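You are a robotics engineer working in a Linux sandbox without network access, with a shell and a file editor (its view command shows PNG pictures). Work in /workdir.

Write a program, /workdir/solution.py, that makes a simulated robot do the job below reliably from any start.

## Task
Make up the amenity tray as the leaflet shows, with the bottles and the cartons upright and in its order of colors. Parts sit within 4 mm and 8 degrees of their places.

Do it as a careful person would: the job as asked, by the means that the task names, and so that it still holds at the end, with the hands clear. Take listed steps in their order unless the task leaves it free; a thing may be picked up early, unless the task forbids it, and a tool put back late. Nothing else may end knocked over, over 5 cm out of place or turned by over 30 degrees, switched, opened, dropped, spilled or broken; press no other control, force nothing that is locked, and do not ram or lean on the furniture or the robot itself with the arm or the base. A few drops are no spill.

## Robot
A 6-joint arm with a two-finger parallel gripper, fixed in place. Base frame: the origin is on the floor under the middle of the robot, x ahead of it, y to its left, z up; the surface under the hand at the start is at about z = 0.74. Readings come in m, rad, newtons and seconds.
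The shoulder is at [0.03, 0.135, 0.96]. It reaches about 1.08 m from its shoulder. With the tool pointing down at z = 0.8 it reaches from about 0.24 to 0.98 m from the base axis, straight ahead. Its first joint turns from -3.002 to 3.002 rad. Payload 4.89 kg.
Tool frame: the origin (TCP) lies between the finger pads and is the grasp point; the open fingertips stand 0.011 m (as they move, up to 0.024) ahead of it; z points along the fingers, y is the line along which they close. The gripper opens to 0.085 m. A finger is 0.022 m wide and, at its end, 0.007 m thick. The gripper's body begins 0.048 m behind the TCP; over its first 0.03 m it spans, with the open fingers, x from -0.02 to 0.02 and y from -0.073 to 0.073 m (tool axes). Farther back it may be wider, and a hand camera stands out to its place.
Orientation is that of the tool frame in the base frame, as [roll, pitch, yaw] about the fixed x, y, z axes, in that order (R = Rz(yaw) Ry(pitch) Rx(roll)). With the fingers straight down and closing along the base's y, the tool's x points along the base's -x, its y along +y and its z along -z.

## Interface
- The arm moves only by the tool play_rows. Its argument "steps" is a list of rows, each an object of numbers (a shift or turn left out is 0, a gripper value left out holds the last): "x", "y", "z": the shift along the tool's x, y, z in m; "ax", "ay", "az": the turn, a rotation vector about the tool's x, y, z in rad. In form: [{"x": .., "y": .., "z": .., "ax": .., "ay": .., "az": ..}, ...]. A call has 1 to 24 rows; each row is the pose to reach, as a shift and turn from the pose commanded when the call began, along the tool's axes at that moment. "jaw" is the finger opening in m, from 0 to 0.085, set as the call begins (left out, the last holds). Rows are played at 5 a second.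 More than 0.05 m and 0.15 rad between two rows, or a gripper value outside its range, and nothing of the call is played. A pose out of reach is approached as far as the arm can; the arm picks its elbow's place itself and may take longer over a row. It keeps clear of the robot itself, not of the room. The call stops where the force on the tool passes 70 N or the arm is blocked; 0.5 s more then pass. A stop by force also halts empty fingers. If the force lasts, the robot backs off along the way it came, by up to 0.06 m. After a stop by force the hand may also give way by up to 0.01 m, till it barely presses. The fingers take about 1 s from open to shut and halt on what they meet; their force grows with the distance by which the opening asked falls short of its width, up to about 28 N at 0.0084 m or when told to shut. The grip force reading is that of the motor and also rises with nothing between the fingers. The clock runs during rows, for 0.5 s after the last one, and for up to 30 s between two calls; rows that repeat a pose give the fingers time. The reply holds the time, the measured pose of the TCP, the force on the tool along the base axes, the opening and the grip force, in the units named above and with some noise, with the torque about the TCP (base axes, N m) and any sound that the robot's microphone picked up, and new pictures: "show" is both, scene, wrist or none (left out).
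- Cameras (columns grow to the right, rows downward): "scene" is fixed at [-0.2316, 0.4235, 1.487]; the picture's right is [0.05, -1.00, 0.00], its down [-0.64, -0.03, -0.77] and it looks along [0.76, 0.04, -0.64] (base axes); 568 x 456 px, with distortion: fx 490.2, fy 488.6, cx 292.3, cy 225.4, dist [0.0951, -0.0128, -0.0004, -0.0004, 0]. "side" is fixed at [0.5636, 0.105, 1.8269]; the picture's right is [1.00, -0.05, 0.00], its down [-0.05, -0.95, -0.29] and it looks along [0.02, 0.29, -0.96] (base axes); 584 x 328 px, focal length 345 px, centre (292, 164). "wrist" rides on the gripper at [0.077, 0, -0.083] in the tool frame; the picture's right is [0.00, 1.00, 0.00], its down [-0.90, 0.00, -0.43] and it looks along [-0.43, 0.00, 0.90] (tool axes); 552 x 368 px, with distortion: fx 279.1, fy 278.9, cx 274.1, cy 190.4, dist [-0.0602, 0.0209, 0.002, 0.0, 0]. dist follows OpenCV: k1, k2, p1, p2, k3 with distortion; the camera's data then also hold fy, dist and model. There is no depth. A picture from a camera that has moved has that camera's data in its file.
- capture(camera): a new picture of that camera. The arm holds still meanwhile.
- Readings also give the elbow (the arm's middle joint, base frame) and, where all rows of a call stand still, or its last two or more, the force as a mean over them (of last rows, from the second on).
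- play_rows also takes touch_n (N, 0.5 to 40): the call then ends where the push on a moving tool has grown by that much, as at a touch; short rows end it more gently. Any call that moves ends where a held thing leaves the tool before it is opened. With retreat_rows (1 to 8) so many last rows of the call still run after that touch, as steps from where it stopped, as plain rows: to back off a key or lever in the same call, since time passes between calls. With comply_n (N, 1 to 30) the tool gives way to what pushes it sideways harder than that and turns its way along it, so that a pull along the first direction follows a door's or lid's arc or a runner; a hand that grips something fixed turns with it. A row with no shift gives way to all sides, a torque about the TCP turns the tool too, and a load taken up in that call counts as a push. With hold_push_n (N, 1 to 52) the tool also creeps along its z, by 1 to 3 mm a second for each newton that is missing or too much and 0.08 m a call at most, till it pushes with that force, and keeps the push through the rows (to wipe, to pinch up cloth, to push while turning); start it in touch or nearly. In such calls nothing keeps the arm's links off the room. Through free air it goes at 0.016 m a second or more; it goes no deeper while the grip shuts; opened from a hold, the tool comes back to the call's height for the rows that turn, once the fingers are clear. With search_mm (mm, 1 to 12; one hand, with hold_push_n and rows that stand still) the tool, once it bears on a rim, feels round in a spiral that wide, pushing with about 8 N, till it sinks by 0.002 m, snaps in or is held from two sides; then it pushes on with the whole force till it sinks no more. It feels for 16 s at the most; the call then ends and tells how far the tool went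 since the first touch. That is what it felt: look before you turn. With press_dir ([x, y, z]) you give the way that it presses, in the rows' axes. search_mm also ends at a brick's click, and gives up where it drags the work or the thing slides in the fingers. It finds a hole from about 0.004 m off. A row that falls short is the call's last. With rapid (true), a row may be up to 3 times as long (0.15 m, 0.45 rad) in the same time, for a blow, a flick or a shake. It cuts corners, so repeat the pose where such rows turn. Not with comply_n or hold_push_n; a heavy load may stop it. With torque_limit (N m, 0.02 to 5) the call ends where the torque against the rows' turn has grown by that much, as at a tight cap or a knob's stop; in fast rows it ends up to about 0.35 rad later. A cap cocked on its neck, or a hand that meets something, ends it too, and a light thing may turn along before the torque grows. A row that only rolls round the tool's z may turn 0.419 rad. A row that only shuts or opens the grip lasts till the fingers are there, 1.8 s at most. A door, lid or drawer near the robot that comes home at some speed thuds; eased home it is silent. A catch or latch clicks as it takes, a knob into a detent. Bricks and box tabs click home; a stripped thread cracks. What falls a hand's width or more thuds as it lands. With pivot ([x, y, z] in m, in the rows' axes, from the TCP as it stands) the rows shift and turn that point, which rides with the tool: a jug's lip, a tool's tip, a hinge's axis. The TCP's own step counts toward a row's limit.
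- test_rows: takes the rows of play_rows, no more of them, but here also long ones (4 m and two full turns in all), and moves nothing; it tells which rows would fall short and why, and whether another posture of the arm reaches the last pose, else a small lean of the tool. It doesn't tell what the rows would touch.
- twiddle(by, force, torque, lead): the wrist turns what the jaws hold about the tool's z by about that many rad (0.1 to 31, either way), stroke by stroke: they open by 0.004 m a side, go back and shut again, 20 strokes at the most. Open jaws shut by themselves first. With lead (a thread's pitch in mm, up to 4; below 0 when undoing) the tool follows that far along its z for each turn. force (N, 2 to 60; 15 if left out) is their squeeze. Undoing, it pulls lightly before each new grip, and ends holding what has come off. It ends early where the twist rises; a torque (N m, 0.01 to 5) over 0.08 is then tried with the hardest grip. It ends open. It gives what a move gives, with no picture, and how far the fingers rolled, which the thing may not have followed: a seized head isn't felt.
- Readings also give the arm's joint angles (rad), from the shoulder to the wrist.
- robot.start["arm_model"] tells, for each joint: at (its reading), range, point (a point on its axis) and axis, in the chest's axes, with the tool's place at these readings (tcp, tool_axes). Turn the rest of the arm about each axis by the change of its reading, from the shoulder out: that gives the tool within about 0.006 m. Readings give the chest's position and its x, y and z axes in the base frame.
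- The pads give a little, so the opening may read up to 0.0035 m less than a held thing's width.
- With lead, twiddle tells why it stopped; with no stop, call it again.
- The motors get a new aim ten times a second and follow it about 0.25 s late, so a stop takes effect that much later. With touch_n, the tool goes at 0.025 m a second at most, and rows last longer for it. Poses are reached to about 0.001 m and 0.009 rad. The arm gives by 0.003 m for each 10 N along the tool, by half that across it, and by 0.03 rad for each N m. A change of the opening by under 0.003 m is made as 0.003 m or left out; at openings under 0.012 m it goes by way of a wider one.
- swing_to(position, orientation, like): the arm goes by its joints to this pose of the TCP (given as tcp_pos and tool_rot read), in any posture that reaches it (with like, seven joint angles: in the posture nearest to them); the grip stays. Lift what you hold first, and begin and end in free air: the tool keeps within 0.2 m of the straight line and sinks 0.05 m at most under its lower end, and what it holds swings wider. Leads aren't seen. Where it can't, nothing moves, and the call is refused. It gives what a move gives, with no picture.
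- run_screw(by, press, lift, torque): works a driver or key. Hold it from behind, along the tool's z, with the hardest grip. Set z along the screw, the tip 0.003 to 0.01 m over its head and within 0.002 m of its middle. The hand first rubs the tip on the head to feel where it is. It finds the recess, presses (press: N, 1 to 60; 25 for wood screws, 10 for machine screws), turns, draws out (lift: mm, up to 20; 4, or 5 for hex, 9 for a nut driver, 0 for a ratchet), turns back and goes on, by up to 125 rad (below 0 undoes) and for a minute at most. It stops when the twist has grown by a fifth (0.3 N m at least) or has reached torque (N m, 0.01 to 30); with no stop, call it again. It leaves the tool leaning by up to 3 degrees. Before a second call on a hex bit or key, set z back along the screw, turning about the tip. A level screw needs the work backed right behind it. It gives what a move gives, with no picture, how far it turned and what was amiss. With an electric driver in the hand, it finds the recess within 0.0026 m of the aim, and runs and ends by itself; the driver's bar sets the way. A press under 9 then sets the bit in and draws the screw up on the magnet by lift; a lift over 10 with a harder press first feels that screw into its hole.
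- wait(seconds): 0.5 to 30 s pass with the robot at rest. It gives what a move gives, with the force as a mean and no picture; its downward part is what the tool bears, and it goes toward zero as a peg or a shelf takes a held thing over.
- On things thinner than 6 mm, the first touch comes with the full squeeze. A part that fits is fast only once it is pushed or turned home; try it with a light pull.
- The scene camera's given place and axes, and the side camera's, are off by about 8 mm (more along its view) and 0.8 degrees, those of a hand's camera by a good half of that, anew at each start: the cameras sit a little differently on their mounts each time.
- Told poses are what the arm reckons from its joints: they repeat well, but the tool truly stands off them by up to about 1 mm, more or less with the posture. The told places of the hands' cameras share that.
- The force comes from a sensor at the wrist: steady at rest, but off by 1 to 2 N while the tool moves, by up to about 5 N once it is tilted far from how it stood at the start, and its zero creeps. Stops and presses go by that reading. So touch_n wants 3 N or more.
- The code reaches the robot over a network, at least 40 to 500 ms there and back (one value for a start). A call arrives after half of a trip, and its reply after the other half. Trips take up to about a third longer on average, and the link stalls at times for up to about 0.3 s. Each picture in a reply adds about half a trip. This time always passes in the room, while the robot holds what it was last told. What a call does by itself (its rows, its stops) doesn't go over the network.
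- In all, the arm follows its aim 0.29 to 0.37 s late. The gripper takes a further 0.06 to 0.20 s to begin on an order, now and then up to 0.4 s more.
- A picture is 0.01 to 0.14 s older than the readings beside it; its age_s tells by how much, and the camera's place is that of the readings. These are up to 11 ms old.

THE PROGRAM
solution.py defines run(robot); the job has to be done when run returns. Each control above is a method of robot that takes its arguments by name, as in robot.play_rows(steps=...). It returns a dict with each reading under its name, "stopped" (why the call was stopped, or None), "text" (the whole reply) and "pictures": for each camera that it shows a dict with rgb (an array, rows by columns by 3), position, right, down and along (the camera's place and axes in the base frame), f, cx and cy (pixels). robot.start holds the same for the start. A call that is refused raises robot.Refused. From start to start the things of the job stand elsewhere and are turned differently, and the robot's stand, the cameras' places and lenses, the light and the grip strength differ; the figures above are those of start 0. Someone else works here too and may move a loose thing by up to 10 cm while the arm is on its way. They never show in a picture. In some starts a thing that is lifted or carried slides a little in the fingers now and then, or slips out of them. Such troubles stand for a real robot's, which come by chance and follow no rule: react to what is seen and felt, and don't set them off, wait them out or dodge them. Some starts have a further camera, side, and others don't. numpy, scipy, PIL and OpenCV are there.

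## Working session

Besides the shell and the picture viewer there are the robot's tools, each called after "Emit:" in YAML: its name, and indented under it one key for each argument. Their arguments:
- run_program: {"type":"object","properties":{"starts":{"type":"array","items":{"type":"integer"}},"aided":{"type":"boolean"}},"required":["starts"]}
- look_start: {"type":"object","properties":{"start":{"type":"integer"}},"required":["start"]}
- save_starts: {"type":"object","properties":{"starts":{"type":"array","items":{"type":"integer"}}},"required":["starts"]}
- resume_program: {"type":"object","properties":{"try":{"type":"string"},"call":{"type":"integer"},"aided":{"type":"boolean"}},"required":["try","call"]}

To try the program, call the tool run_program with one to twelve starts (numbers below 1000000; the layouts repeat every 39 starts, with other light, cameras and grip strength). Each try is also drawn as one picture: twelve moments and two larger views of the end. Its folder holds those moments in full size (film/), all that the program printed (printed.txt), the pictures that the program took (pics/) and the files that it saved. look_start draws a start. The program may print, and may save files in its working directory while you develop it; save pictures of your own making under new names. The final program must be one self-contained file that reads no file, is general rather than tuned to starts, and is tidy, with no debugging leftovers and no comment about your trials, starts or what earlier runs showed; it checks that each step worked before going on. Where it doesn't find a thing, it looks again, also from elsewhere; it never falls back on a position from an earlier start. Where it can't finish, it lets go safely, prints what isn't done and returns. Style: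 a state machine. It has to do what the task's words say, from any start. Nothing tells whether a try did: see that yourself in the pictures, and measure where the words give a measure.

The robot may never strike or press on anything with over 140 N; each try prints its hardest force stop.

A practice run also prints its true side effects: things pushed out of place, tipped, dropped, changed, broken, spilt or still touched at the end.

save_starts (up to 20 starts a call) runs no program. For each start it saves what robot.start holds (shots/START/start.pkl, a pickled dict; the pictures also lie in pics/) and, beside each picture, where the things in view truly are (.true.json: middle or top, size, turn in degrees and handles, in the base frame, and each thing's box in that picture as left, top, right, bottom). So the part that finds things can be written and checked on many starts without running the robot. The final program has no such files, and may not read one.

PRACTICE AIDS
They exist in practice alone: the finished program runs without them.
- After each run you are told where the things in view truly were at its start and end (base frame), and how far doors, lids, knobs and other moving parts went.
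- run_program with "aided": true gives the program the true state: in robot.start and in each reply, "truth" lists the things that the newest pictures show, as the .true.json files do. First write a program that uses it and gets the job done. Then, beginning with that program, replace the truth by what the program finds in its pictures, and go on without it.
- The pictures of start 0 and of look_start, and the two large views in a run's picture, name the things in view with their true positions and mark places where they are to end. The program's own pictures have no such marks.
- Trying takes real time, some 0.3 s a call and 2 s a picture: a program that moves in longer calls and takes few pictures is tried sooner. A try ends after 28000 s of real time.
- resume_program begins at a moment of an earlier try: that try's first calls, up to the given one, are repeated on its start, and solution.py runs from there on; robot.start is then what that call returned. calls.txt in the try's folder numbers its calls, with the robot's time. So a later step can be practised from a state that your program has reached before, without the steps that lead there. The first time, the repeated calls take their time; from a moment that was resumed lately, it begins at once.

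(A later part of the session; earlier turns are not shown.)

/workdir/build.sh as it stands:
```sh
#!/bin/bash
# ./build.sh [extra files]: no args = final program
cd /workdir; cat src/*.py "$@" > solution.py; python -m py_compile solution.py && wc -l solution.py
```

```bash
cd /workdir && ./build.sh && sed -n 1,560p solution.py
```

```text
1865 solution.py
import contextlib
import functools
import itertools

import cv2
import numpy as np
from scipy import linalg, ndimage
from scipy.optimize import linear_sum_assignment
from scipy.spatial.transform import Rotation

MM = 0.001
DEG = np.pi / 180
EX, EY, EZ = np.eye(3)


# --------------------------------------------------------------------------------------
# Poses (4 x 4 matrices, single or stacked) and solids
# --------------------------------------------------------------------------------------

def norm(v):
    return np.sqrt(np.einsum("...i,...i->...", v, v))


def dot(a, b):
    return np.einsum("...i,...i->...", a, b)


def unit(v):
    v = np.asarray(v, float)
    return v / np.maximum(norm(v), 1e-12)[..., None]


def wrap(angle):
    return (angle + np.pi) % (2 * np.pi) - np.pi


def pose(place=(0, 0, 0), axes=np.eye(3)):
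    place, axes = np.asarray(place, float), np.asarray(axes, float)
    out = np.zeros(np.broadcast_shapes(place.shape[:-1], axes.shape[:-2]) + (4, 4))
    out[..., :3, :3], out[..., :3, 3], out[..., 3, 3] = axes, place, 1
    return out


def turn(vector):
    vector = np.array(vector, float)
    axes = Rotation.from_rotvec(vector.reshape(-1, 3)).as_matrix()
    return pose(axes=axes.reshape(vector.shape[:-1] + (3, 3)))


def turn_of(T):
    vector = Rotation.from_matrix(np.array(T[..., :3, :3]).reshape(-1, 3, 3)).as_rotvec()
    return vector.reshape(T.shape[:-2] + (3,))


def inverse(T):
    axes = np.swapaxes(T[..., :3, :3], -1, -2)
    return pose(-(axes @ T[..., :3, 3:])[..., 0], axes)


def rotate(T, vectors):
    return vectors @ np.swapaxes(T[..., :3, :3], -1, -2)


def apply(T, points):
    return rotate(T, points) + (T[:3, 3] if T.ndim == 2 else T[..., None, :3, 3])


def shifted(T, shift):
    return pose(shift) @ T


def nudged(T, step):
    """T shifted by step[:3] and turned about its own origin by step[3:], in outer axes."""
    step = np.asarray(step, float)
    return pose(T[..., :3, 3] + step[..., :3], turn(step[..., 3:])[..., :3, :3] @ T[..., :3, :3])


def difference(A, B):
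    """The step that nudges B onto A."""
    return np.concatenate([A[..., :3, 3] - B[..., :3, 3], turn_of(A @ inverse(B))], -1)


def swing(a, b):
    """The smallest rotation vector that takes direction a to direction b."""
    cross = np.cross(a, b)
    return unit(cross) * np.arctan2(norm(cross), dot(a, b))[..., None]


class Solid:
    """A box, or a cylinder along its own z, given by its pose and half sizes."""

    def __init__(self, T, half, is_round=False):
        self.T, self.half, self.is_round = T, np.asarray(half, float), is_round
        self.radius = norm(self.half[1:] if is_round else self.half)

    def at(self, T, grow=0.0):
        return Solid(T @ self.T, self.half + grow, self.is_round)

    def local(self, points):
        return (points - self.T[:3, 3]) @ self.T[:3, :3]

    def distance(self, points):
        """Signed distance of the points from the surface."""
        p = np.abs(self.local(points))
        if self.is_round:
            out = np.stack([norm(p[..., :2]), p[..., 2]], -1) - self.half[1:]
        else:
            out = p - self.half
        return norm(np.maximum(out, 0)) + np.minimum(out.max(-1), 0)

    def entry(self, eye, points, grow=0.0):
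        """The share of the way from eye to each point at which it enters the solid, or inf."""
        half = self.half + grow
        o = self.local(eye)
        d = self.local(points) - o
        d = np.where(np.abs(d) < 1e-9, 1e-9, d)
        near, far = (-np.sign(d) * half - o) / d, (np.sign(d) * half - o) / d
        if self.is_round:
            a, b = dot(d[..., :2], d[..., :2]), dot(d[..., :2], o[..., :2])
            square = b * b - a * (dot(o[..., :2], o[..., :2]) - half[0] ** 2)
            root = np.sqrt(np.maximum(square, 0))
            near = np.maximum(near[..., 2], (-b - root) / a)
            far = np.minimum(far[..., 2], (-b + root) / a)
        else:
            near, far = near.max(-1), far.min(-1)
        return np.where((near < far) & (far > 0), near, np.inf)

    def surface(self, spacing):
        """Points all over the surface, its edges included."""
        ticks = [np.linspace(-1, 1, int(np.ceil(2 * h / spacing)) + 1) for h in self.half]
        p = np.stack(np.meshgrid(*ticks), -1).reshape(-1, 3)
        p = p[np.abs(p).max(1) == 1]
        if self.is_round:
            p[:, :2] = unit(p[:, :2]) * np.abs(p[:, :2]).max(1, keepdims=True)
        return apply(self.T, p * self.half)


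def box(x, y, z):
    """The box that spans these (low, high) ranges, in mm."""
    span = np.array([x, y, z], float) * MM
    return Solid(pose(span.mean(1)), np.abs(span[:, 1] - span[:, 0]) / 2)


def cylinder(radius, low, high):
    return Solid(pose(EZ * (low + high) / 2 * MM), np.array([radius, radius, (high - low) / 2]) * MM, True)


def hidden(eye, points, solids, grow=0.0):
    out = np.zeros(len(points), bool)
    for solid in solids:
        out |= solid.entry(eye, points, grow) < 1
    return out


# --------------------------------------------------------------------------------------
# Edge models: the lines that a thing shows in a picture
# --------------------------------------------------------------------------------------

NOWHERE = np.zeros(3)
WARM, BLUISH = unit([1, 1, 0]), unit([0, 0.4, 1])


def edge_rows(points, along, face_a, face_b, rounding=0.0, sharp=True, rise=NOWHERE):
    """Edge samples. `rise` is the color that grows across the edge while the thing faces up."""
    columns = [points * MM, along, face_a, face_b, rise, [rounding * MM, sharp]]
    return np.hstack([np.broadcast_to(c, (len(points), np.shape(c)[-1])) for c in columns])


def between(a, b, count):
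    share = np.linspace(0.08, 0.92, count)[:, None]
    return np.array(a) * (1 - share) + np.array(b) * share


def spokes(count):
    angle = (np.arange(count) + 0.5) * 2 * np.pi / count
    return np.stack([np.cos(angle), np.sin(angle), 0 * angle], -1)


def box_edges(size, counts, rounding=0.0, sharp=True):
    half, axes, rows = np.array(size) / 2 - rounding, np.eye(3), []
    for i, a, b in itertools.product(range(3), (-1, 1), (-1, 1)):
        face_a, face_b = a * axes[i - 1], b * axes[i - 2]
        ends = [(face_a + face_b + end * axes[i]) * half for end in (-1, 1)]
        rows.append(edge_rows(between(*ends, counts[i]), axes[i], face_a, face_b, rounding, sharp))
    return np.vstack(rows)


def rim_edges(radius, z, facing, count, rounding=0.0, sharp=True):
    """Where the wall of a round thing meets its top (facing 1) or its bottom (facing -1)."""
    out = spokes(count)
    points = out * (radius - rounding) + EZ * (z - facing * rounding)
    return edge_rows(points, np.cross(EZ, out), out, facing * EZ, rounding, sharp)


def flank_edges(low, high, count):
    """Both flanks of a round wall between two (radius, z) pairs."""
    return np.vstack([edge_rows(EZ[None] * z, side * EZ, NOWHERE, NOWHERE, radius, False)
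                      for radius, z in between(low, high, count) for side in (-1, 1)])


def band_edges(radius, z, count):
    out = spokes(count)
    return edge_rows(out * radius + EZ * z, np.cross(EZ, out), out, out)


def circle(centre, radius, count):
    """Points on a level circle and the outward direction at each."""
    return spokes(count) * radius + centre, spokes(count)


def rectangle(centre, size, counts):
    """Points on a level rectangle and the outward direction at each."""
    half, points, outward = np.array([*size, 0]) / 2, [], []
    for out, count in zip((EY, EX, -EY, -EX), 2 * list(counts)):
        along = np.cross(EZ, out)
        points.extend(between((out - along) * half, (out + along) * half, count) + centre)
        outward.extend([out] * count)
    return np.array(points), np.array(outward)


def printed_edges(line, rise, facing=1):
    """A closed line on a top or bottom face; the color `rise` grows outwards."""
    points, out = line
    return edge_rows(points, np.cross(facing * EZ, out), facing * EZ, facing * EZ, rise=rise)


def pocket_edges(line, width, depth):
    """The mouth of a pocket with a chamfer of this width and depth."""
    points, out = line
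    along, chamfer = np.cross(EZ, out), unit(EZ * width - out * depth)
    return np.vstack([edge_rows(points - EZ * depth, along, chamfer, chamfer, rise=WARM),
                      edge_rows(points + out * width, along, EZ, chamfer, sharp=False, rise=WARM),
                      edge_rows(points + out * width, along, -out, -out, rise=WARM)])


def outline(edges, eye):
    """Where each edge sample lies as seen from `eye`, the way across it, and whether it shows."""
    core, along, face_a, face_b = (edges[:, i:i + 3] for i in (0, 3, 6, 9))
    rounding, sharp = edges[:, 15], edges[:, 16] > 0
    sight = eye[..., None, :] - core
    square = sight - dot(sight, along)[..., None] * along
    toward, lean = unit(square), np.minimum(rounding / np.maximum(norm(square), 1e-9), 1)
    middle = unit(face_a + face_b)
    flank, signed = norm(middle) < 0.5, norm(edges[:, 12:15]) > 0
    across = np.cross(along, toward)
    across *= np.where((dot(across, middle) < 0) & ~signed, -1, 1)[..., None]
    a, b = dot(toward, face_a) - lean, dot(toward, face_b) - lean
    contour = np.where(flank, lean < 0.7, a * b < 0)
    inner = sharp & (np.minimum(a, b) * norm(square) > 0.2 * norm(sight))
    bulge = across * np.sqrt(1 - lean ** 2)[..., None] + toward * lean[..., None]
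    points = core + rounding[:, None] * np.where(contour[..., None], bulge, middle)
    return points, across, contour | inner, contour


# --------------------------------------------------------------------------------------
# The kit. Sizes are in mm. A part's origin is its middle; the tray's is the middle of its
# underside, with x along it to the right and y towards the leaflet.
# --------------------------------------------------------------------------------------

class Shape:
    """A kind of thing. One can look into it through `mouth`; `label` has not the thing's color."""

    def __init__(self, size, solids, edges, mouth=(), label=None):
        self.half = np.array(size) * MM / 2
        self.solids, self.edges, self.mouth = solids, np.vstack(edges), mouth
        self.is_round = solids[0].is_round
        self.hull = np.vstack([solid.surface(0.011) for solid in solids])
        slope = np.stack([self.distance(self.hull + axis * MM) - self.distance(self.hull - axis * MM)
                          for axis in np.eye(3)], -1) / (2 * MM)
        plain = (norm(slope) > 0.95) & (label is None or label.distance(self.hull) > 0)
        self.skin, self.normals = self.hull[plain], unit(slope[plain])

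    def distance(self, points):
        return np.min([solid.distance(points) for solid in self.solids], 0)

    def at(self, T, grow=0.0):
        return [solid.at(T, grow) for solid in self.solids]

    def depth(self, T):
        """How far the lowest point lies under the middle."""
        return -rotate(T, self.hull)[..., 2].min(-1)


def block(size, edges, label=None):
    return Shape(size, [box(*[(-s / 2, s / 2) for s in size])], edges, label=label)


HOLES = (-63, -21, 21, 63)
STAND_POCKET, SAUCER_POCKET = (-68, 50), (-100, -44)
GLASS_POCKETS = ((57, 48), (124, 48))
CARTON_POCKETS = ((0, -46), (58, -46), (116, -46))
LINER = 20
BOTTLE_COLORS = ("amber", "green", "pink", "white")
CARTON_COLORS = ("black", "blue", "orange")

STAND = block((172, 46, 32), [box_edges((172, 46, 32), (16, 6, 4), 1.0),
                              *[pocket_edges(circle((x, 0, 16), 16.8, 16), 1.0, 1.8) for x in HOLES]])
SAUCER = block((84, 56, 18), [box_edges((84, 56, 18), (12, 9, 3), 1.6),
                              printed_edges(rectangle((0, 0, 9), (68.8, 43), (9, 6)), WARM)])
SOAP = block((62, 36, 22), [box_edges((62, 36, 22), (12, 8, 4), 4.0, sharp=False),
                            printed_edges(circle((0, 0, 11), 5.5, 10), EY),
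                            printed_edges(rectangle((0, 0, 11), (25, 30), (0, 6)), -EY)],
             label=box((-14, 14), (-19, 19), (-12, 12)))
CARTON = block((44, 20, 66), [box_edges((44, 20, 66), (9, 5, 11), 0.4)])
BOTTLE = Shape((32, 32, 89), [cylinder(16, -44.5, 24), cylinder(11, 24, 44.5)],
               [rim_edges(10.8, 44.5, 1, 20, 1.0), flank_edges((10.8, 31), (10.8, 43), 4),
                rim_edges(16, 29.2, 1, 20, 8.3, sharp=False), flank_edges((16, -41), (16, 21), 11),
                band_edges(16, 13.5, 20), band_edges(16, -10.6, 20),
                rim_edges(16, -44.5, -1, 24, 2.5, sharp=False)],
               label=cylinder(17, -12, 13.5))
GLASS = Shape((55, 55, 80), [cylinder(27.5, 0, 40), cylinder(26, -40, 0)],
              [printed_edges(circle((0, 0, 40), 27.5, 30), -BLUISH),
               printed_edges(circle((0, 0, 40), 24.7, 30), BLUISH),
               rim_edges(27.5, 40, 1, 20, sharp=False), flank_edges((24.8, -40), (27.5, 40), 12),
               rim_edges(24.8, -40, -1, 28, 0.8)],
              mouth=[cylinder(24, 39, 40)])
COVER = Shape((60, 60, 13), [cylinder(30, -6.5, 6.5)],
              [rim_edges(29.3, 6.6, 1, 28, 0.4), rim_edges(30, -6.5, -1, 28),
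               printed_edges(circle((0, 0, 6.6), 22, 18), BLUISH),
               printed_edges(circle((0, 0, 6.6), 19.9, 18), -BLUISH)])
NESTING = {(STAND, BOTTLE), (BOTTLE, STAND), (GLASS, COVER), (COVER, GLASS), (SAUCER, SOAP), (SOAP, SAUCER)}


def tray_shape():
    pockets = [rectangle((*STAND_POCKET, LINER), (173.6, 47.6), (20, 7)),
               rectangle((*SAUCER_POCKET, LINER), (86, 58), (10, 7)),
               *[circle((*at, LINER), 26.25, 26) for at in GLASS_POCKETS],
               *[rectangle((*at, LINER), (45.6, 21.6), (7, 4)) for at in CARTON_POCKETS]]
    outer, out = rectangle((0, 0, 24), (330, 190), (30, 18))
    inner, along = outer - 6 * out, np.cross(EZ, out)
    edges = [edge_rows(outer - (out + EZ) * 1.3, along, EZ, out, 1.3, False),
             edge_rows(inner + (out - EZ) * 1.3, along, EZ, -out, 1.3, False),
             edge_rows(inner - EZ * 4, along, -out, -out, rise=-WARM),
             *[pocket_edges(pocket, 1.4, 2.0) for pocket in pockets]]
    solids = [box((-165, 165), (-95, 95), (0, LINER))]
    for s in (-1, 1):
        solids += [box((159 * s, 165 * s), (-95, 95), (0, 24)), box((-165, 165), (89 * s, 95 * s), (0, 24))]
    return Shape((330, 190, 24), solids, edges)


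TRAY = tray_shape()
TRAY_FLOOR = box((-165, 165), (-95, 95), (-60, 6))
BOARD_HEIGHT = 0.75
BOARD = box((-400, 400), (-135, 185), (-60, 0))
DESK = box((-700, 700), (-400, 450), (-400, -10))
WALLS = [box((-900, 900), (445, 900), (-400, 1500)), box((700, 1200), (-900, 900), (-400, 1500)),
         box((-1200, -700), (-900, 900), (-400, 1500))]
PARTS_LAYER = box((-700, 700), (-400, 450), (-50, 105))
LEAFLET_FRAME = pose(np.array([28, 230, -4]) * MM) @ turn(EX * 60 * DEG)
LEAFLET_ZONE = box((-380, 280), (-10, 305), (-150, 25)).at(LEAFLET_FRAME)
PLAN_SCALE, PLAN_HEIGHT = 0.36, 0.0346
PLAN = block((118.8, 68.4, 1), [printed_edges(rectangle(NOWHERE, (118.8, 68.4), (20, 12)), BLUISH),
                                *[printed_edges(circle(np.array([*at, 0]) * PLAN_SCALE, 10.3, 12), -BLUISH)
                                  for at in GLASS_POCKETS]])
LEAFLET = [box((-315, 115), (-52, 256), (-12, 4)), box((-315, 115), (0, 230), (-130, 0))]


# --------------------------------------------------------------------------------------
# Colors, as they look once the picture is balanced on the tray's cream liner
# --------------------------------------------------------------------------------------

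# Typical RGB; spreads of lightness, warmth and greenness; warmth per lightness; greenness per warmth.
COLORS = {
    "cream": ((170, 160, 130), (0.16, 0.04, 0.010), -0.32, 0.12),
    "walnut": ((61, 48, 41), (0.33, 0.12, 0.043), -0.12, 0.05),
    "board": ((76, 93, 100), (0.17, 0.04, 0.011), -0.13, -0.01),
    "desk": ((128, 105, 74), (0.15, 0.05, 0.011), -0.30, 0.06),
    "bamboo": ((94, 73, 41), (0.43, 0.15, 0.018), -0.22, 0.21),
    "white": ((155, 154, 147), (0.28, 0.09, 0.011), -0.12, 0.11),
    "frosted": ((106, 117, 115), (0.18, 0.09, 0.012), 0.08, -0.03),
    "amber": ((111, 80, 26), (0.30, 0.23, 0.026), -0.21, 0.35),
    "green": ((50, 88, 61), (0.25, 0.12, 0.050), -0.17, -0.15),
    "pink": ((122, 78, 86), (0.30, 0.08, 0.024), -0.10, -0.13),
    "lilac": ((125, 109, 142), (0.37, 0.06, 0.018), -0.06, -0.05),
    "blue": ((45, 69, 103), (0.26, 0.16, 0.019), -0.18, -0.01),
    "orange": ((113, 63, 29), (0.38, 0.15, 0.021), -0.26, 0.20),
    "black": ((36, 35, 34), (0.38, 0.12, 0.021), -0.17, 0.11),
}


def tones(rgb):
    red, green, blue = np.moveaxis(np.log(np.float32(rgb) + 8), -1, 0)
    return (red + green + blue) / 3, red - blue, green - (red + blue) / 2


def color_chances(rgb):
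    """For each color, the chance that each of these pixels has it."""
    seen, density = tones(rgb), {}
    for name, (typical, (a, b, c), warming, greening) in COLORS.items():
        light, warm, green = (s - t for s, t in zip(seen, tones(typical)))
        square = (light / a) ** 2 + ((warm - warming * light) / b) ** 2 + ((green - greening * warm) / c) ** 2
        density[name] = (1 + square / 6) ** -4.5 / (a * b * c)
    total = sum(density.values()) + 0.1
    return {name: value / total for name, value in density.items()}


# --------------------------------------------------------------------------------------
# Pictures, and fitting edge models to them
# --------------------------------------------------------------------------------------

def sample(image, pixels, method=cv2.INTER_LINEAR):
    """Interpolated values of an image of up to four channels."""
    flat = np.zeros((-(-pixels[..., 0].size // 256) * 256 or 256, 2), np.float32)
    flat[:pixels[..., 0].size] = pixels.reshape(-1, 2)
    values = cv2.remap(image, flat.reshape(-1, 256, 2), None, method)
    values = values.reshape((-1,) + image.shape[2:])[:pixels[..., 0].size]
    return values.reshape(pixels.shape[:-1] + image.shape[2:])


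class View:
    """One picture with its camera. `mount` corrects the told pose; `fingers` block the sight."""

    def __init__(self, picture, mount=np.eye(4), fingers=(), balance=1.0):
        axes = np.column_stack([picture["right"], picture["down"], picture["along"]])
        self.told = pose(picture["position"], Rotation.from_matrix(axes).as_matrix())
        self.focal = np.array([picture["f"], picture.get("fy", picture["f"])])
        self.centre = np.array([picture["cx"], picture["cy"]])
        self.lens = picture.get("dist", np.zeros(5))
        self.image = np.ascontiguousarray(picture["rgb"], np.float32)
        self.grain = float(np.median(norm(np.diff(self.image, axis=1))))
        self.fingers, self.balance = fingers, balance
        self.remount(mount)

    def remount(self, mount):
        self.T = self.told @ mount
        self.eye = self.T[:3, 3]
        self.clear = np.zeros(self.image.shape[:2], np.float32)
        self.clear[3:-3, 3:-3] = 1
        self.clear *= 1 - self.shade(self.fingers)

    def project(self, points):
        """Pixels of the points; those far outside the field of view land outside the picture."""
        q = (points - self.eye) @ self.T[:3, :3]
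        depth = np.maximum(q[..., 2], 0.002)
        x, y = np.clip(q[..., 0] / depth, -20, 20), np.clip(q[..., 1] / depth, -20, 20)
        r = np.minimum(x * x + y * y, 2.0)
        k1, k2, p1, p2, k3 = self.lens
        gain = 1 + r * (k1 + r * (k2 + r * k3)) + 2 * (p1 * y + p2 * x)
        return np.stack([x * gain + p2 * r, y * gain + p1 * r], -1) * self.focal + self.centre

    def shade(self, solids):
        """The pixels that these solids cover."""
        mask = np.zeros(self.image.shape[:2], np.float32)
        for solid in solids:
            points = solid.surface(max(0.008, solid.radius / 6))
            points = points[(points - self.eye) @ self.T[:3, 2] > 0.015]
            if len(points) > 2:
                cv2.fillConvexPoly(mask, cv2.convexHull(np.int32(self.project(points).round())), 1)
        return mask

    def sees(self, points, solids=()):
        return (sample(self.clear, self.project(points)) > 0.99) & ~hidden(self.eye, points, solids)

    def colors(self):
        chances = color_chances(cv2.GaussianBlur(self.image, (0, 0), 0.8) * self.balance)
        return {name: np.uint8(chance * 255) for name, chance in chances.items()}

    def chance(self, color):
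        return np.float32(self.colors[color]) / 255 * self.clear

    def edge_field(self):
        """How clear an edge is at each pixel, times the cosine and sine of twice its direction."""
        smooth = cv2.GaussianBlur(self.image, (0, 0), 0.6)
        dx, dy = (cv2.Sobel(smooth, -1, i, 1 - i) / 8 for i in (1, 0))
        floor = (1.5 * self.grain + 0.012 * norm(smooth) + 0.5) ** 2
        field = np.dstack([dot(dx, dx) - dot(dy, dy), 2 * dot(dx, dy)])
        return field * (self.clear / (cv2.dilate(norm(field), np.ones((3, 3))) + floor))[..., None]


class Trace:
    """The visible edge samples of a shape in a view, with the picture's edges around each."""

    def __init__(self, shape, T, view, blockers, reach):
        points, across, shows, contour = outline(shape.edges, apply(inverse(T), view.eye))
        points, across = apply(T, points), rotate(T, across)
        lifted = points + unit(view.eye - points) * 0.003
        shows &= view.sees(points + unit(view.eye - points) * 0.001, blockers)
        shows &= (~hidden(view.eye, lifted, [s.at(T) for s in shape.solids], -0.0012)
                  | hidden(view.eye, lifted, [s.at(T) for s in shape.mouth]))
        self.index, self.view, self.points = np.flatnonzero(shows), view, points[shows]
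        self.contour = contour[shows]
        self.pixels = view.project(self.points)
        along = unit(view.project(self.points + rotate(T, shape.edges[shows, 3:6]) * 1e-4) - self.pixels)
        normal = along[:, ::-1] * [1, -1]
        outward = view.project(self.points + across[shows] * 1e-4) - self.pixels
        self.normal = normal * np.where(dot(normal, outward) < 0, -1, 1)[:, None]
        self.gain = np.stack([dot(view.project(self.points + axis * 1e-4) - self.pixels, self.normal)
                              for axis in np.eye(3)], -1) / 1e-4
        steps = np.arange(-np.ceil(reach) - 1.5, np.ceil(reach) + 1.6, 0.5)
        line = self.pixels[:, None] + steps[:, None] * self.normal[:, None]
        lanes = [sample(view.image, line + side * along[:, None], cv2.INTER_CUBIC) for side in (-1.5, 0, 1.5)]
        profile = sum(lanes) / 3
        crosswise, lengthwise = profile[:, 2:] - profile[:, :-2], (lanes[2] - lanes[0])[:, 3:-3] / 3
        rise = shape.edges[shows, None, 12:15] * (T[2, 2] > 0.4)
        strength = np.where(norm(rise) > 0, dot(crosswise, rise), norm(crosswise))
        left, here, right = strength[:, :-4], strength[:, 2:-2], strength[:, 4:]
        peak = (here >= strength[:, 1:-3]) & (here > strength[:, 3:-1]) & (2 * here > left + right)
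        peak &= (here > 2.2 * norm(lengthwise)) & (sample(view.clear, line[:, 3:-3]) > 0.99)
        fine = 0.5 * (right - left) / np.maximum(2 * here - left - right, 1e-6)
        self.offsets = steps[3:-3] + np.clip(fine, -0.5, 0.5)
        contrast = here / (1.2 * view.grain + 0.012 * norm(profile[:, 3:-3]) + 0.5)
        self.merit = np.where(peak, contrast ** 3 / (1 + np.abs(contrast) ** 3), 0)
        self.bold = np.abs(contrast) ** 0.3

    def match(self, spread, moved=0.0):
        """For each sample the offset of its likeliest edge, and that edge's weight."""
        offsets = self.offsets - np.reshape(moved, (-1, 1))
        weights = self.merit * np.exp(-0.5 * (offsets / spread) ** 2)
        best = np.arange(len(offsets)), (weights * self.bold).argmax(1)
        return offsets[best], weights[best]

    def jacobian(self, origin):
        return np.hstack([self.gain, np.cross(self.points - origin, self.gain)])


def stiffness(shifts_mm, turns_deg, frame=np.eye(4)):
    """The information matrix of a pose that is known to these spreads along a frame's axes."""
    spread = np.r_[np.broadcast_to(shifts_mm, 3) * MM, np.broadcast_to(turns_deg, 3) * DEG]
    axes = np.kron(np.eye(2), frame[:3, :3])
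    return axes @ np.diag(spread ** -2.0) @ axes.T


def settle(traces, rows, spread, prior, strayed):
    """The robust least-squares step that puts the traces on their edges, and the edges' weights."""
    J, step = np.vstack(rows), np.zeros(len(prior))
    for _ in range(5):
        matches = [trace.match(spread, row @ step) for trace, row in zip(traces, rows)]
        offsets, weights = np.hstack(matches)
        weighted = J.T * weights / spread ** 2
        step += np.linalg.solve(weighted @ J + prior, weighted @ offsets - prior @ (strayed + step))
    return step, [weights for _, weights in matches]


def matching_share(traces, weights):
    """The share of edges that match. It is cut down where those that fix one direction do much worse."""
    ways, weights = unit(np.vstack([trace.gain for trace in traces])), np.concatenate(weights)
    few = 2 * np.eye(3)
    worst = linalg.eigvalsh(ways.T * weights @ ways + weights.mean() * few, ways.T @ ways + few)[0]
    return float(min(weights.mean(), 1.4 * worst))


def fit(shape, T, views, blockers=(), spreads=(3, 2, 1.3, 0.9), prior=stiffness(6, 8)):
    """Pulls a pose onto the pictures' edges. Gives the pose and the share of edges that match."""
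    anchor = T
    for spread in spreads:
        traces = [Trace(shape, T, view, blockers, 2.5 * spread + 1) for view in views]
        if sum(len(trace.points) for trace in traces) < 8:
            return anchor, 0.0
        rows = [trace.jacobian(T[:3, 3]) for trace in traces]
        step, weights = settle(traces, rows, spread, prior, difference(T, anchor))
        T = nudged(T, step)
    return T, matching_share(traces, weights)


# --------------------------------------------------------------------------------------
# Finding the tray, calibrating the hand camera on it, and reading the leaflet
# --------------------------------------------------------------------------------------
```

```bash
cd /workdir && cat src/j_job.py
```

```text
# --------------------------------------------------------------------------------------
# The job, as a state machine: each state is a method that returns the next state
# --------------------------------------------------------------------------------------

# Looks: x and y of the target (mm), the camera's heading and pitch (degrees), its distance (m).
TRAY_LOOKS = [(0, 0, 90, 20, 0.27), (0, 0, 135, -10, 0.24), (10, 0, 200, 40, 0.25),
              (0, 10, 90, 50, 0.25), (-10, 0, -30, 30, 0.25), (0, 0, 30, 0, 0.23)]
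LEAFLET_LOOKS = [(100, 260, 90, 52, 0.27), (60, 260, 70, 45, 0.3), (150, 260, 110, 40, 0.3), (-80, 260, 90, 50, 0.33)]
BOARD_LOOKS = [(340, 60, 0, 20, 0.35), (370, 90, 90, 10, 0.35), (350, -60, 90, 20, 0.33), (360, 20, 170, 20, 0.33),
               (-350, 60, 180, 20, 0.35), (-370, 90, 90, 10, 0.35), (-350, -70, 90, 20, 0.33), (-370, 0, 10, 20, 0.33)]
DESK_LOOKS = [(x, y, heading, 20, 0.45) for x, y, heading in (
    (480, 260, 60), (560, 60, 0), (500, -220, 20), (300, -240, 90), (0, -260, 90), (-300, -240, 90),
    (-500, -220, 160), (-560, 60, 180), (-480, 260, 120), (-250, 120, 90), (0, 80, 90), (280, 160, 90))]
CLOSE_LOOKS = [(0, 0, 150, 35, 0.28), (0, 0, 90, 10, 0.3), (0, 0, 30, 35, 0.28)]
WIDE_LOOKS = [(0, 0, -10, 20, 0.4), (0, 0, 90, 45, 0.36), (0, 0, 90, -10, 0.26), (0, 0, 190, 20, 0.4)]
SEARCHES = [(CLOSE_LOOKS, "last"), (WIDE_LOOKS, "last"), (DESK_LOOKS, "tray"), (CLOSE_LOOKS, "glimpse"),
            (CLOSE_LOOKS + WIDE_LOOKS, "last"), (BOARD_LOOKS + TRAY_LOOKS, "tray"),
            (CLOSE_LOOKS + WIDE_LOOKS, "glimpse")]
FINAL_LOOKS = [(50, 0, 130, 35, 0.3), (0, 0, 90, 5, 0.32), (-50, 0, 50, 35, 0.3)]

LOOKOUT = np.array([0.53, 0, 1.12])  # from the robot's foot
PARKING = np.array([0, -0.15, 0.3])  # from the tray
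ATTEMPTS = 12  # moves for one seat
TRIES = 8  # line-ups in one hold
MISHAPS = 40  # in the whole job
SIDESTEPS = [(0, 0), (0, 0), (1.2, 0), (-1.2, 0), (0, 1.2), (0, -1.2)]  # mm, by the number of catches
TOUCH = 5.0  # N
SLOW = 0.06  # m/s
SQUEEZE = {CARTON: 0.003, COVER: 0.004, BOTTLE: 0.005, SOAP: 0.004}  # m under the part's width


class Job:
    def __init__(self, robot):
        self.arm, self.world = Arm(robot), World()
        self.planner = Planner(self.world, self.arm.kinematics)
        self.views = []
        self.seat = self.part = self.grip = self.lay_by = None
        self.in_hand = None  # the held part's pose in the tool frame
        self.aim = None  # the tool pose at which the part is to be taken or let go
        self.mishaps = self.inspections = self.tries = self.catches = 0
        self.doubts_tray = False
        self.bearings = itertools.cycle((45, 0, -30, 15, 75))

    def run(self):
        state = self.find_tray
        while state:
            try:
                state = state()
            except (NoWay, self.arm.robot.Refused):
                self.mishaps += 1
                if state in (self.approach, self.lift):
                    self.planner.failures.append(self.aim)
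                state = self.recover if self.mishaps < MISHAPS else self.finish

    # ---- moving and looking

    def load(self):
        """Balls that fill out the hand and what it holds."""
        balls = hand_balls(round(min(self.arm.gap, WIDE), 3))
        if self.in_hand is None:
            return balls
        return np.vstack([balls, np.pad(apply(self.in_hand, self.part.shape.hull), ((0, 0), (0, 1)))])

    def go(self, *stations, speed):
        if not self.arm.move(*stations, speed=speed):
            raise NoWay(self.arm.stopped)

    def travel(self, goal):
        """Goes to the goal over the parts, and slowly where that leads down among them."""
        stations = self.planner.route(self.arm.tool, goal, self.load())
        speeds = [0.22 if self.in_hand is None else 0.15] * len(stations)
        if self.planner.room(goal, self.load(), self.planner.airspace()) < 0:
            speeds[-1] = SLOW
        self.go(*stations, speed=speeds)

    def look_at(self, target, heading, pitch, distance):
        self.travel(self.planner.viewpoint(self.arm.camera, target, heading, pitch, distance))
        if self.arm.jaw < WIDE:
            self.arm.set_jaw(WIDE)
        return self.arm.picture()

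    def looks(self, looks, centre=None):
        """The views of those looks that can be taken. They are about the tray or another centre."""
        for x, y, heading, pitch, distance in looks:
            room, place = self.world.room, self.world.tray.T[:3, 3] if centre is None else centre
            middle = np.array([*place[:2], BOARD_HEIGHT + LINER * MM])
            try:
                yield self.look_at(middle + rotate(room, np.array([x, y, 0]) * MM),
                                   heading * DEG + turn_of(room)[2], pitch * DEG, distance)
            except NoWay:
                continue

    def is_holding(self):
        return self.arm.jaw + 0.001 < self.arm.gap < self.grip.span + 0.004 and self.arm.squeeze > 1.5

    # ---- states

    def find_tray(self):
        """Finds the tray with any camera, else moves on to look again; then measures it from close by."""
        arm, world = self.arm, self.world
        tray, share = max(map(find_tray, arm.fixed_views() + [arm.picture()]), key=lambda found: found[1])
        if share < 0.36:
            bearing = next(self.bearings) * DEG
            self.go(tool_pose(apply(turn(EZ * bearing), LOOKOUT), bearing), speed=0.15)
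            raise NoWay("no tray in sight")
        world.room = world.tray.T = tray
        world.leaflet, self.views = [LEAFLET_ZONE.at(tray)], []
        for view in self.looks(TRAY_LOOKS):
            guess = world.tray.T if self.views else find_tray(view)[0]
            self.views.append(view)
            world.tray.T, arm.mount, share = calibrate(self.views, guess, arm.mount)
        if len(self.views) < 3 or share < LIKELY:
            arm.mount = np.eye(4)
            raise NoWay("tray not measured")
        world.room, arm.balance = world.tray.T, white_balance(self.views, world.tray.T)
        for view in self.views:
            view.balance = arm.balance
        return self.read_leaflet

    def read_leaflet(self):
        holes = [(STAND_POCKET[0] + x, STAND_POCKET[1]) for x in HOLES]
        for view in self.looks(LEAFLET_LOOKS):
            plan, share = find_plan(view, self.world.room)
            orders = read_order(view, plan, holes, BOTTLE_COLORS), read_order(view, plan, CARTON_POCKETS, CARTON_COLORS)
            if share > SURE and all(orders):
                self.world.leaflet = [solid.at(plan) for solid in LEAFLET]
                self.world.seats = leaflet_steps(*orders)
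                return self.survey
        raise NoWay("leaflet not read")

    def survey(self):
        views, self.views = self.views + list(self.looks(BOARD_LOOKS)), []
        for enough, part in itertools.product((SURE, LIKELY), self.world.parts):
            if part.T is None:
                self.world.locate(part, views, enough)
        return self.choose

    def choose(self):
        """Goes on with the step in hand, or the leaflet's first undone one, once all is accounted for."""
        world = self.world
        if self.doubts_tray:
            world.follow_tray(list(self.looks(FINAL_LOOKS)))
            self.doubts_tray = False
        for part in world.parts:
            if part.T is None and part.searches < len(SEARCHES):
                self.part = part
                return self.search
        for seat in filter(None, [self.seat] + world.seats):
            goal, spare = world.goal(seat), list(filter(seat.takes, world.loose()))
            if spare and goal is not None and not world.occupant(seat) and seat.attempts < ATTEMPTS:
                seat.attempts += 1
                self.seat, self.part = seat, min(spare, key=lambda part: norm((part.T - goal)[:3, 3]) - part.T[2, 2])
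                return self.plan
        self.seat = None
        return self.inspect

    def search(self):
        """Looks for a lost part: about where it was, over the whole desk, and where it was glimpsed."""
        world, part = self.world, self.part
        looks, about = SEARCHES[part.searches]
        part.searches += 1
        last = None if part.last is None else part.last[:3, 3]
        centre = {"last": last, "glimpse": part.glimpse, "tray": world.tray.T[:3, 3]}[about]
        if centre is None:
            return self.choose
        views = list(self.looks(looks, centre))
        world.review(world.known(), views)
        for other in world.parts:
            if other.T is None:
                world.locate(other, views, SURE)
        for askew in (False, True):
            if part.T is None and part.searches > 1:
                world.locate(part, views, LIKELY, askew)
        return self.choose

    def plan(self):
        """Plans the part's next move. A neighbor that leaves no room for it is set aside first."""
        move = self.planner.next_move(self.part, self.seat)
        if move is None:
            self.seat.attempts += 3
            self.part.lose()
            return self.choose
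        self.part, self.grip, self.aim, self.lay_by = move
        return self.approach

    def approach(self):
        """Makes sure from above, and again from close by, that all still stands as planned."""
        arm, world, part = self.arm, self.world, self.part
        view = self.look_at(part.T[:3, 3], heading_of(self.aim), 15 * DEG, 0.28)
        for close in (False, True):
            if close:
                arm.set_jaw(self.planner.opening(part, self.aim, self.grip.span))
                self.travel(backed(self.aim, STANDOFF))
                view = arm.picture()
            loose, planned = world.loose(), part.T
            world.review(loose, [view])
            if any(other.T is None for other in loose):
                return self.choose
            world.refit(part, view)
            self.aim = part.T @ inverse(planned) @ self.aim
        return self.grasp

    def grasp(self):
        arm, part = self.arm, self.part
        opening = arm.jaw
        part.lose()
        if not arm.move(self.aim, speed=0.025, touch_n=TOUCH):
            arm.move(backed(arm.tool, 0.002), speed=0.02)
        if norm((arm.tool - self.aim)[:3, 3]) < 0.005:
            arm.set_jaw(self.grip.width - SQUEEZE.get(part.shape, 0.006))
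            if self.is_holding():
                self.in_hand, part.last = inverse(arm.tool) @ part.last, None
                self.tries = self.catches = 0
                return self.lift
            arm.set_jaw(opening)
        self.planner.failures.append(self.aim)
        self.go(backed(self.aim, STANDOFF), speed=SLOW)
        return self.choose

    def lift(self):
        self.go(shifted(self.arm.tool, EZ * LIFT), speed=SLOW)
        return self.carry if self.is_holding() else self.recover

    def carry(self):
        """Brings the part over its place, or over a free spot if it now lies wrong for that."""
        world, part, grip = self.world, self.part, Grip(inverse(self.in_hand), self.grip.width)
        place = (world.goal(self.seat), world.holder(self.seat)) if self.lay_by is None else (self.lay_by, None)
        _, self.aim = self.planner.put_down(part, grip, [place])
        if self.aim is not None and self.lay_by is None and self.tries >= TRIES:
            self.planner.failures.append(self.aim)
            self.aim = None
        if self.aim is None:
            places = [(T, None) for T in self.planner.lay_bys(part, self.arm.tool[:3, 3])]
            self.lay_by, self.aim = self.planner.put_down(part, grip, places)
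        if self.aim is None:
            raise NoWay("nowhere to put it")
        self.travel(shifted(self.aim, EZ * (self.seat.depth + 0.04 if self.lay_by is None else LIFT)))
        return self.line_up

    def line_up(self):
        """Measures the held part and its place in one picture, and corrects the aim."""
        arm, world, part = self.arm, self.world, self.part
        view = arm.picture()
        if not self.is_holding():
            return self.recover
        self.tries += 1
        expected, goal = arm.tool @ self.in_hand, self.aim @ self.in_hand
        T, share = fit_in_hand(part, self.in_hand, arm.tool, view)
        if share > 0.3:
            self.in_hand = inverse(arm.tool) @ T
        if self.lay_by is None:
            holder = world.holder(self.seat)
            goal = inverse(holder.T) @ goal
            if not all(world.refit(thing, view, part.shape.at(T, MM)) for thing in dict.fromkeys((world.tray, holder))):
                self.doubts_tray = True
                return self.carry
            goal = holder.T @ goal
        self.aim = goal @ inverse(self.in_hand)
        slid, swung = misfit(part.shape, arm.tool @ self.in_hand, expected)
        return self.carry if (slid > 0.0025 or swung > 3 * DEG) and self.tries < TRIES else self.set_down

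    def set_down(self):
        """Lowers the part till it stands. If it catches in its seat, it is lined up anew, then tried a little aside."""
        arm = self.arm
        depth = self.seat.depth if self.lay_by is None else 0.0
        aside = rotate(turn(EZ * heading_of(self.aim)), np.array([*SIDESTEPS[self.catches % len(SIDESTEPS)], 0]) * MM)
        top, bottom = (shifted(self.aim, aside + EZ * rise) for rise in (depth + 0.012, -0.0005 if depth else -0.002))
        self.go(top, speed=SLOW)
        arm.move(bottom, speed=0.012, touch_n=TOUCH)
        if 0.002 < arm.tool[2, 3] - self.aim[2, 3] < depth - 0.0012 and self.is_holding():
            arm.move(bottom, speed=0.008, touch_n=2 * TOUCH)
        if not self.is_holding():
            return self.recover
        if depth and arm.tool[2, 3] - self.aim[2, 3] > max(0.0035, depth - 0.0095):
            self.catches += 1
            self.go(top, speed=0.025)
            return self.carry
        return self.release

    def release(self):
        """Lets go. A part that was only set aside may settle, so it has to be found anew."""
        arm, part = self.arm, self.part
        arm.set_jaw(self.planner.opening(part, arm.tool, self.grip.span))
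        part.last, self.in_hand = arm.tool @ self.in_hand, None
        self.go(backed(arm.tool, STANDOFF), speed=SLOW)
        return self.check if self.lay_by is None else self.choose

    def check(self):
        """Sees from the tray's front whether the part sits in its seat."""
        world, part = self.world, self.part
        front = turn_of(world.room)[2] + 90 * DEG
        heading = front + np.clip(wrap(heading_of(self.arm.tool) - front), -45 * DEG, 45 * DEG)
        view = self.look_at(part.last[:3, 3], heading, 25 * DEG, 0.22)
        world.refit(world.tray, view, part.shape.at(part.last, HALO))
        goal = aligned(part.shape, world.goal(self.seat), part.last)
        T, share = max((fit(part.shape, guess, [view], world.blockers(part), prior=stiffness((2, 2, 0.7), (1, 1, 3)))
                        for guess in (goal, part.last)), key=lambda found: found[1])
        if share > LIKELY and sits_at(part.shape, T, goal):
            part.T = goal
            world.refit(part, view)
            if world.is_upside_down(part, [view]):
                part.lose()
        return self.choose

    def recover(self):
        """Goes on after a move that was stopped or not possible, with or without the part."""
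        arm = self.arm
        arm.wait(1.5)
        if self.in_hand is not None and not self.is_holding():
            self.part.last, self.in_hand = arm.tool @ self.in_hand, None
        higher = shifted(arm.tool, EZ * LIFT)
        if higher[2, 3] < BOARD_HEIGHT + 0.2 and arm.kinematics.solve(higher)[0] > 0:
            arm.move(higher, speed=SLOW)
        if self.in_hand is not None:
            self.tries += 1
            return self.carry
        return self.choose if self.world.seats else self.find_tray

    def inspect(self):
        """Looks the tray over from three sides; what isn't as it should be is taken up again."""
        seated, views = self.world.seated(), list(self.looks(FINAL_LOOKS))
        self.world.review(seated, views)
        for part in self.world.seated():
            if not self.world.riders(part) and self.world.is_upside_down(part, views):
                part.lose()
        self.inspections += 1
        return self.choose if self.world.seated() != seated and self.inspections < 4 else self.finish

    def finish(self):
        """Leaves the hand empty and clear."""
        arm, world = self.arm, self.world
        with contextlib.suppress(NoWay, arm.robot.Refused):
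            if self.in_hand is not None:
                height = apply(arm.tool, self.load()[:, :3])[:, 2].min() - BOARD_HEIGHT + 0.012
                arm.move(shifted(arm.tool, -EZ * height), speed=0.02, touch_n=TOUCH)
                arm.set_jaw(self.grip.span + 0.008)
                self.in_hand = None
                arm.move(backed(arm.tool, STANDOFF), speed=SLOW)
            if world.tray.T is not None:
                self.travel(tool_pose(apply(world.room, PARKING), heading_of(arm.tool)))
        return self.report

    def report(self):
        world = self.world
        missing = [next(filter(seat.takes, world.parts)).name for seat in world.seats if not world.occupant(seat)]
        if not world.seats:
            print("Not done: the tray or its leaflet could not be made out.")
        elif missing:
            print("Not done, as these are not in their places: " + ", ".join(missing) + ".")
        else:
            print("The tray is made up as the leaflet shows.")
        return None


def run(robot):
    Job(robot).run()
```

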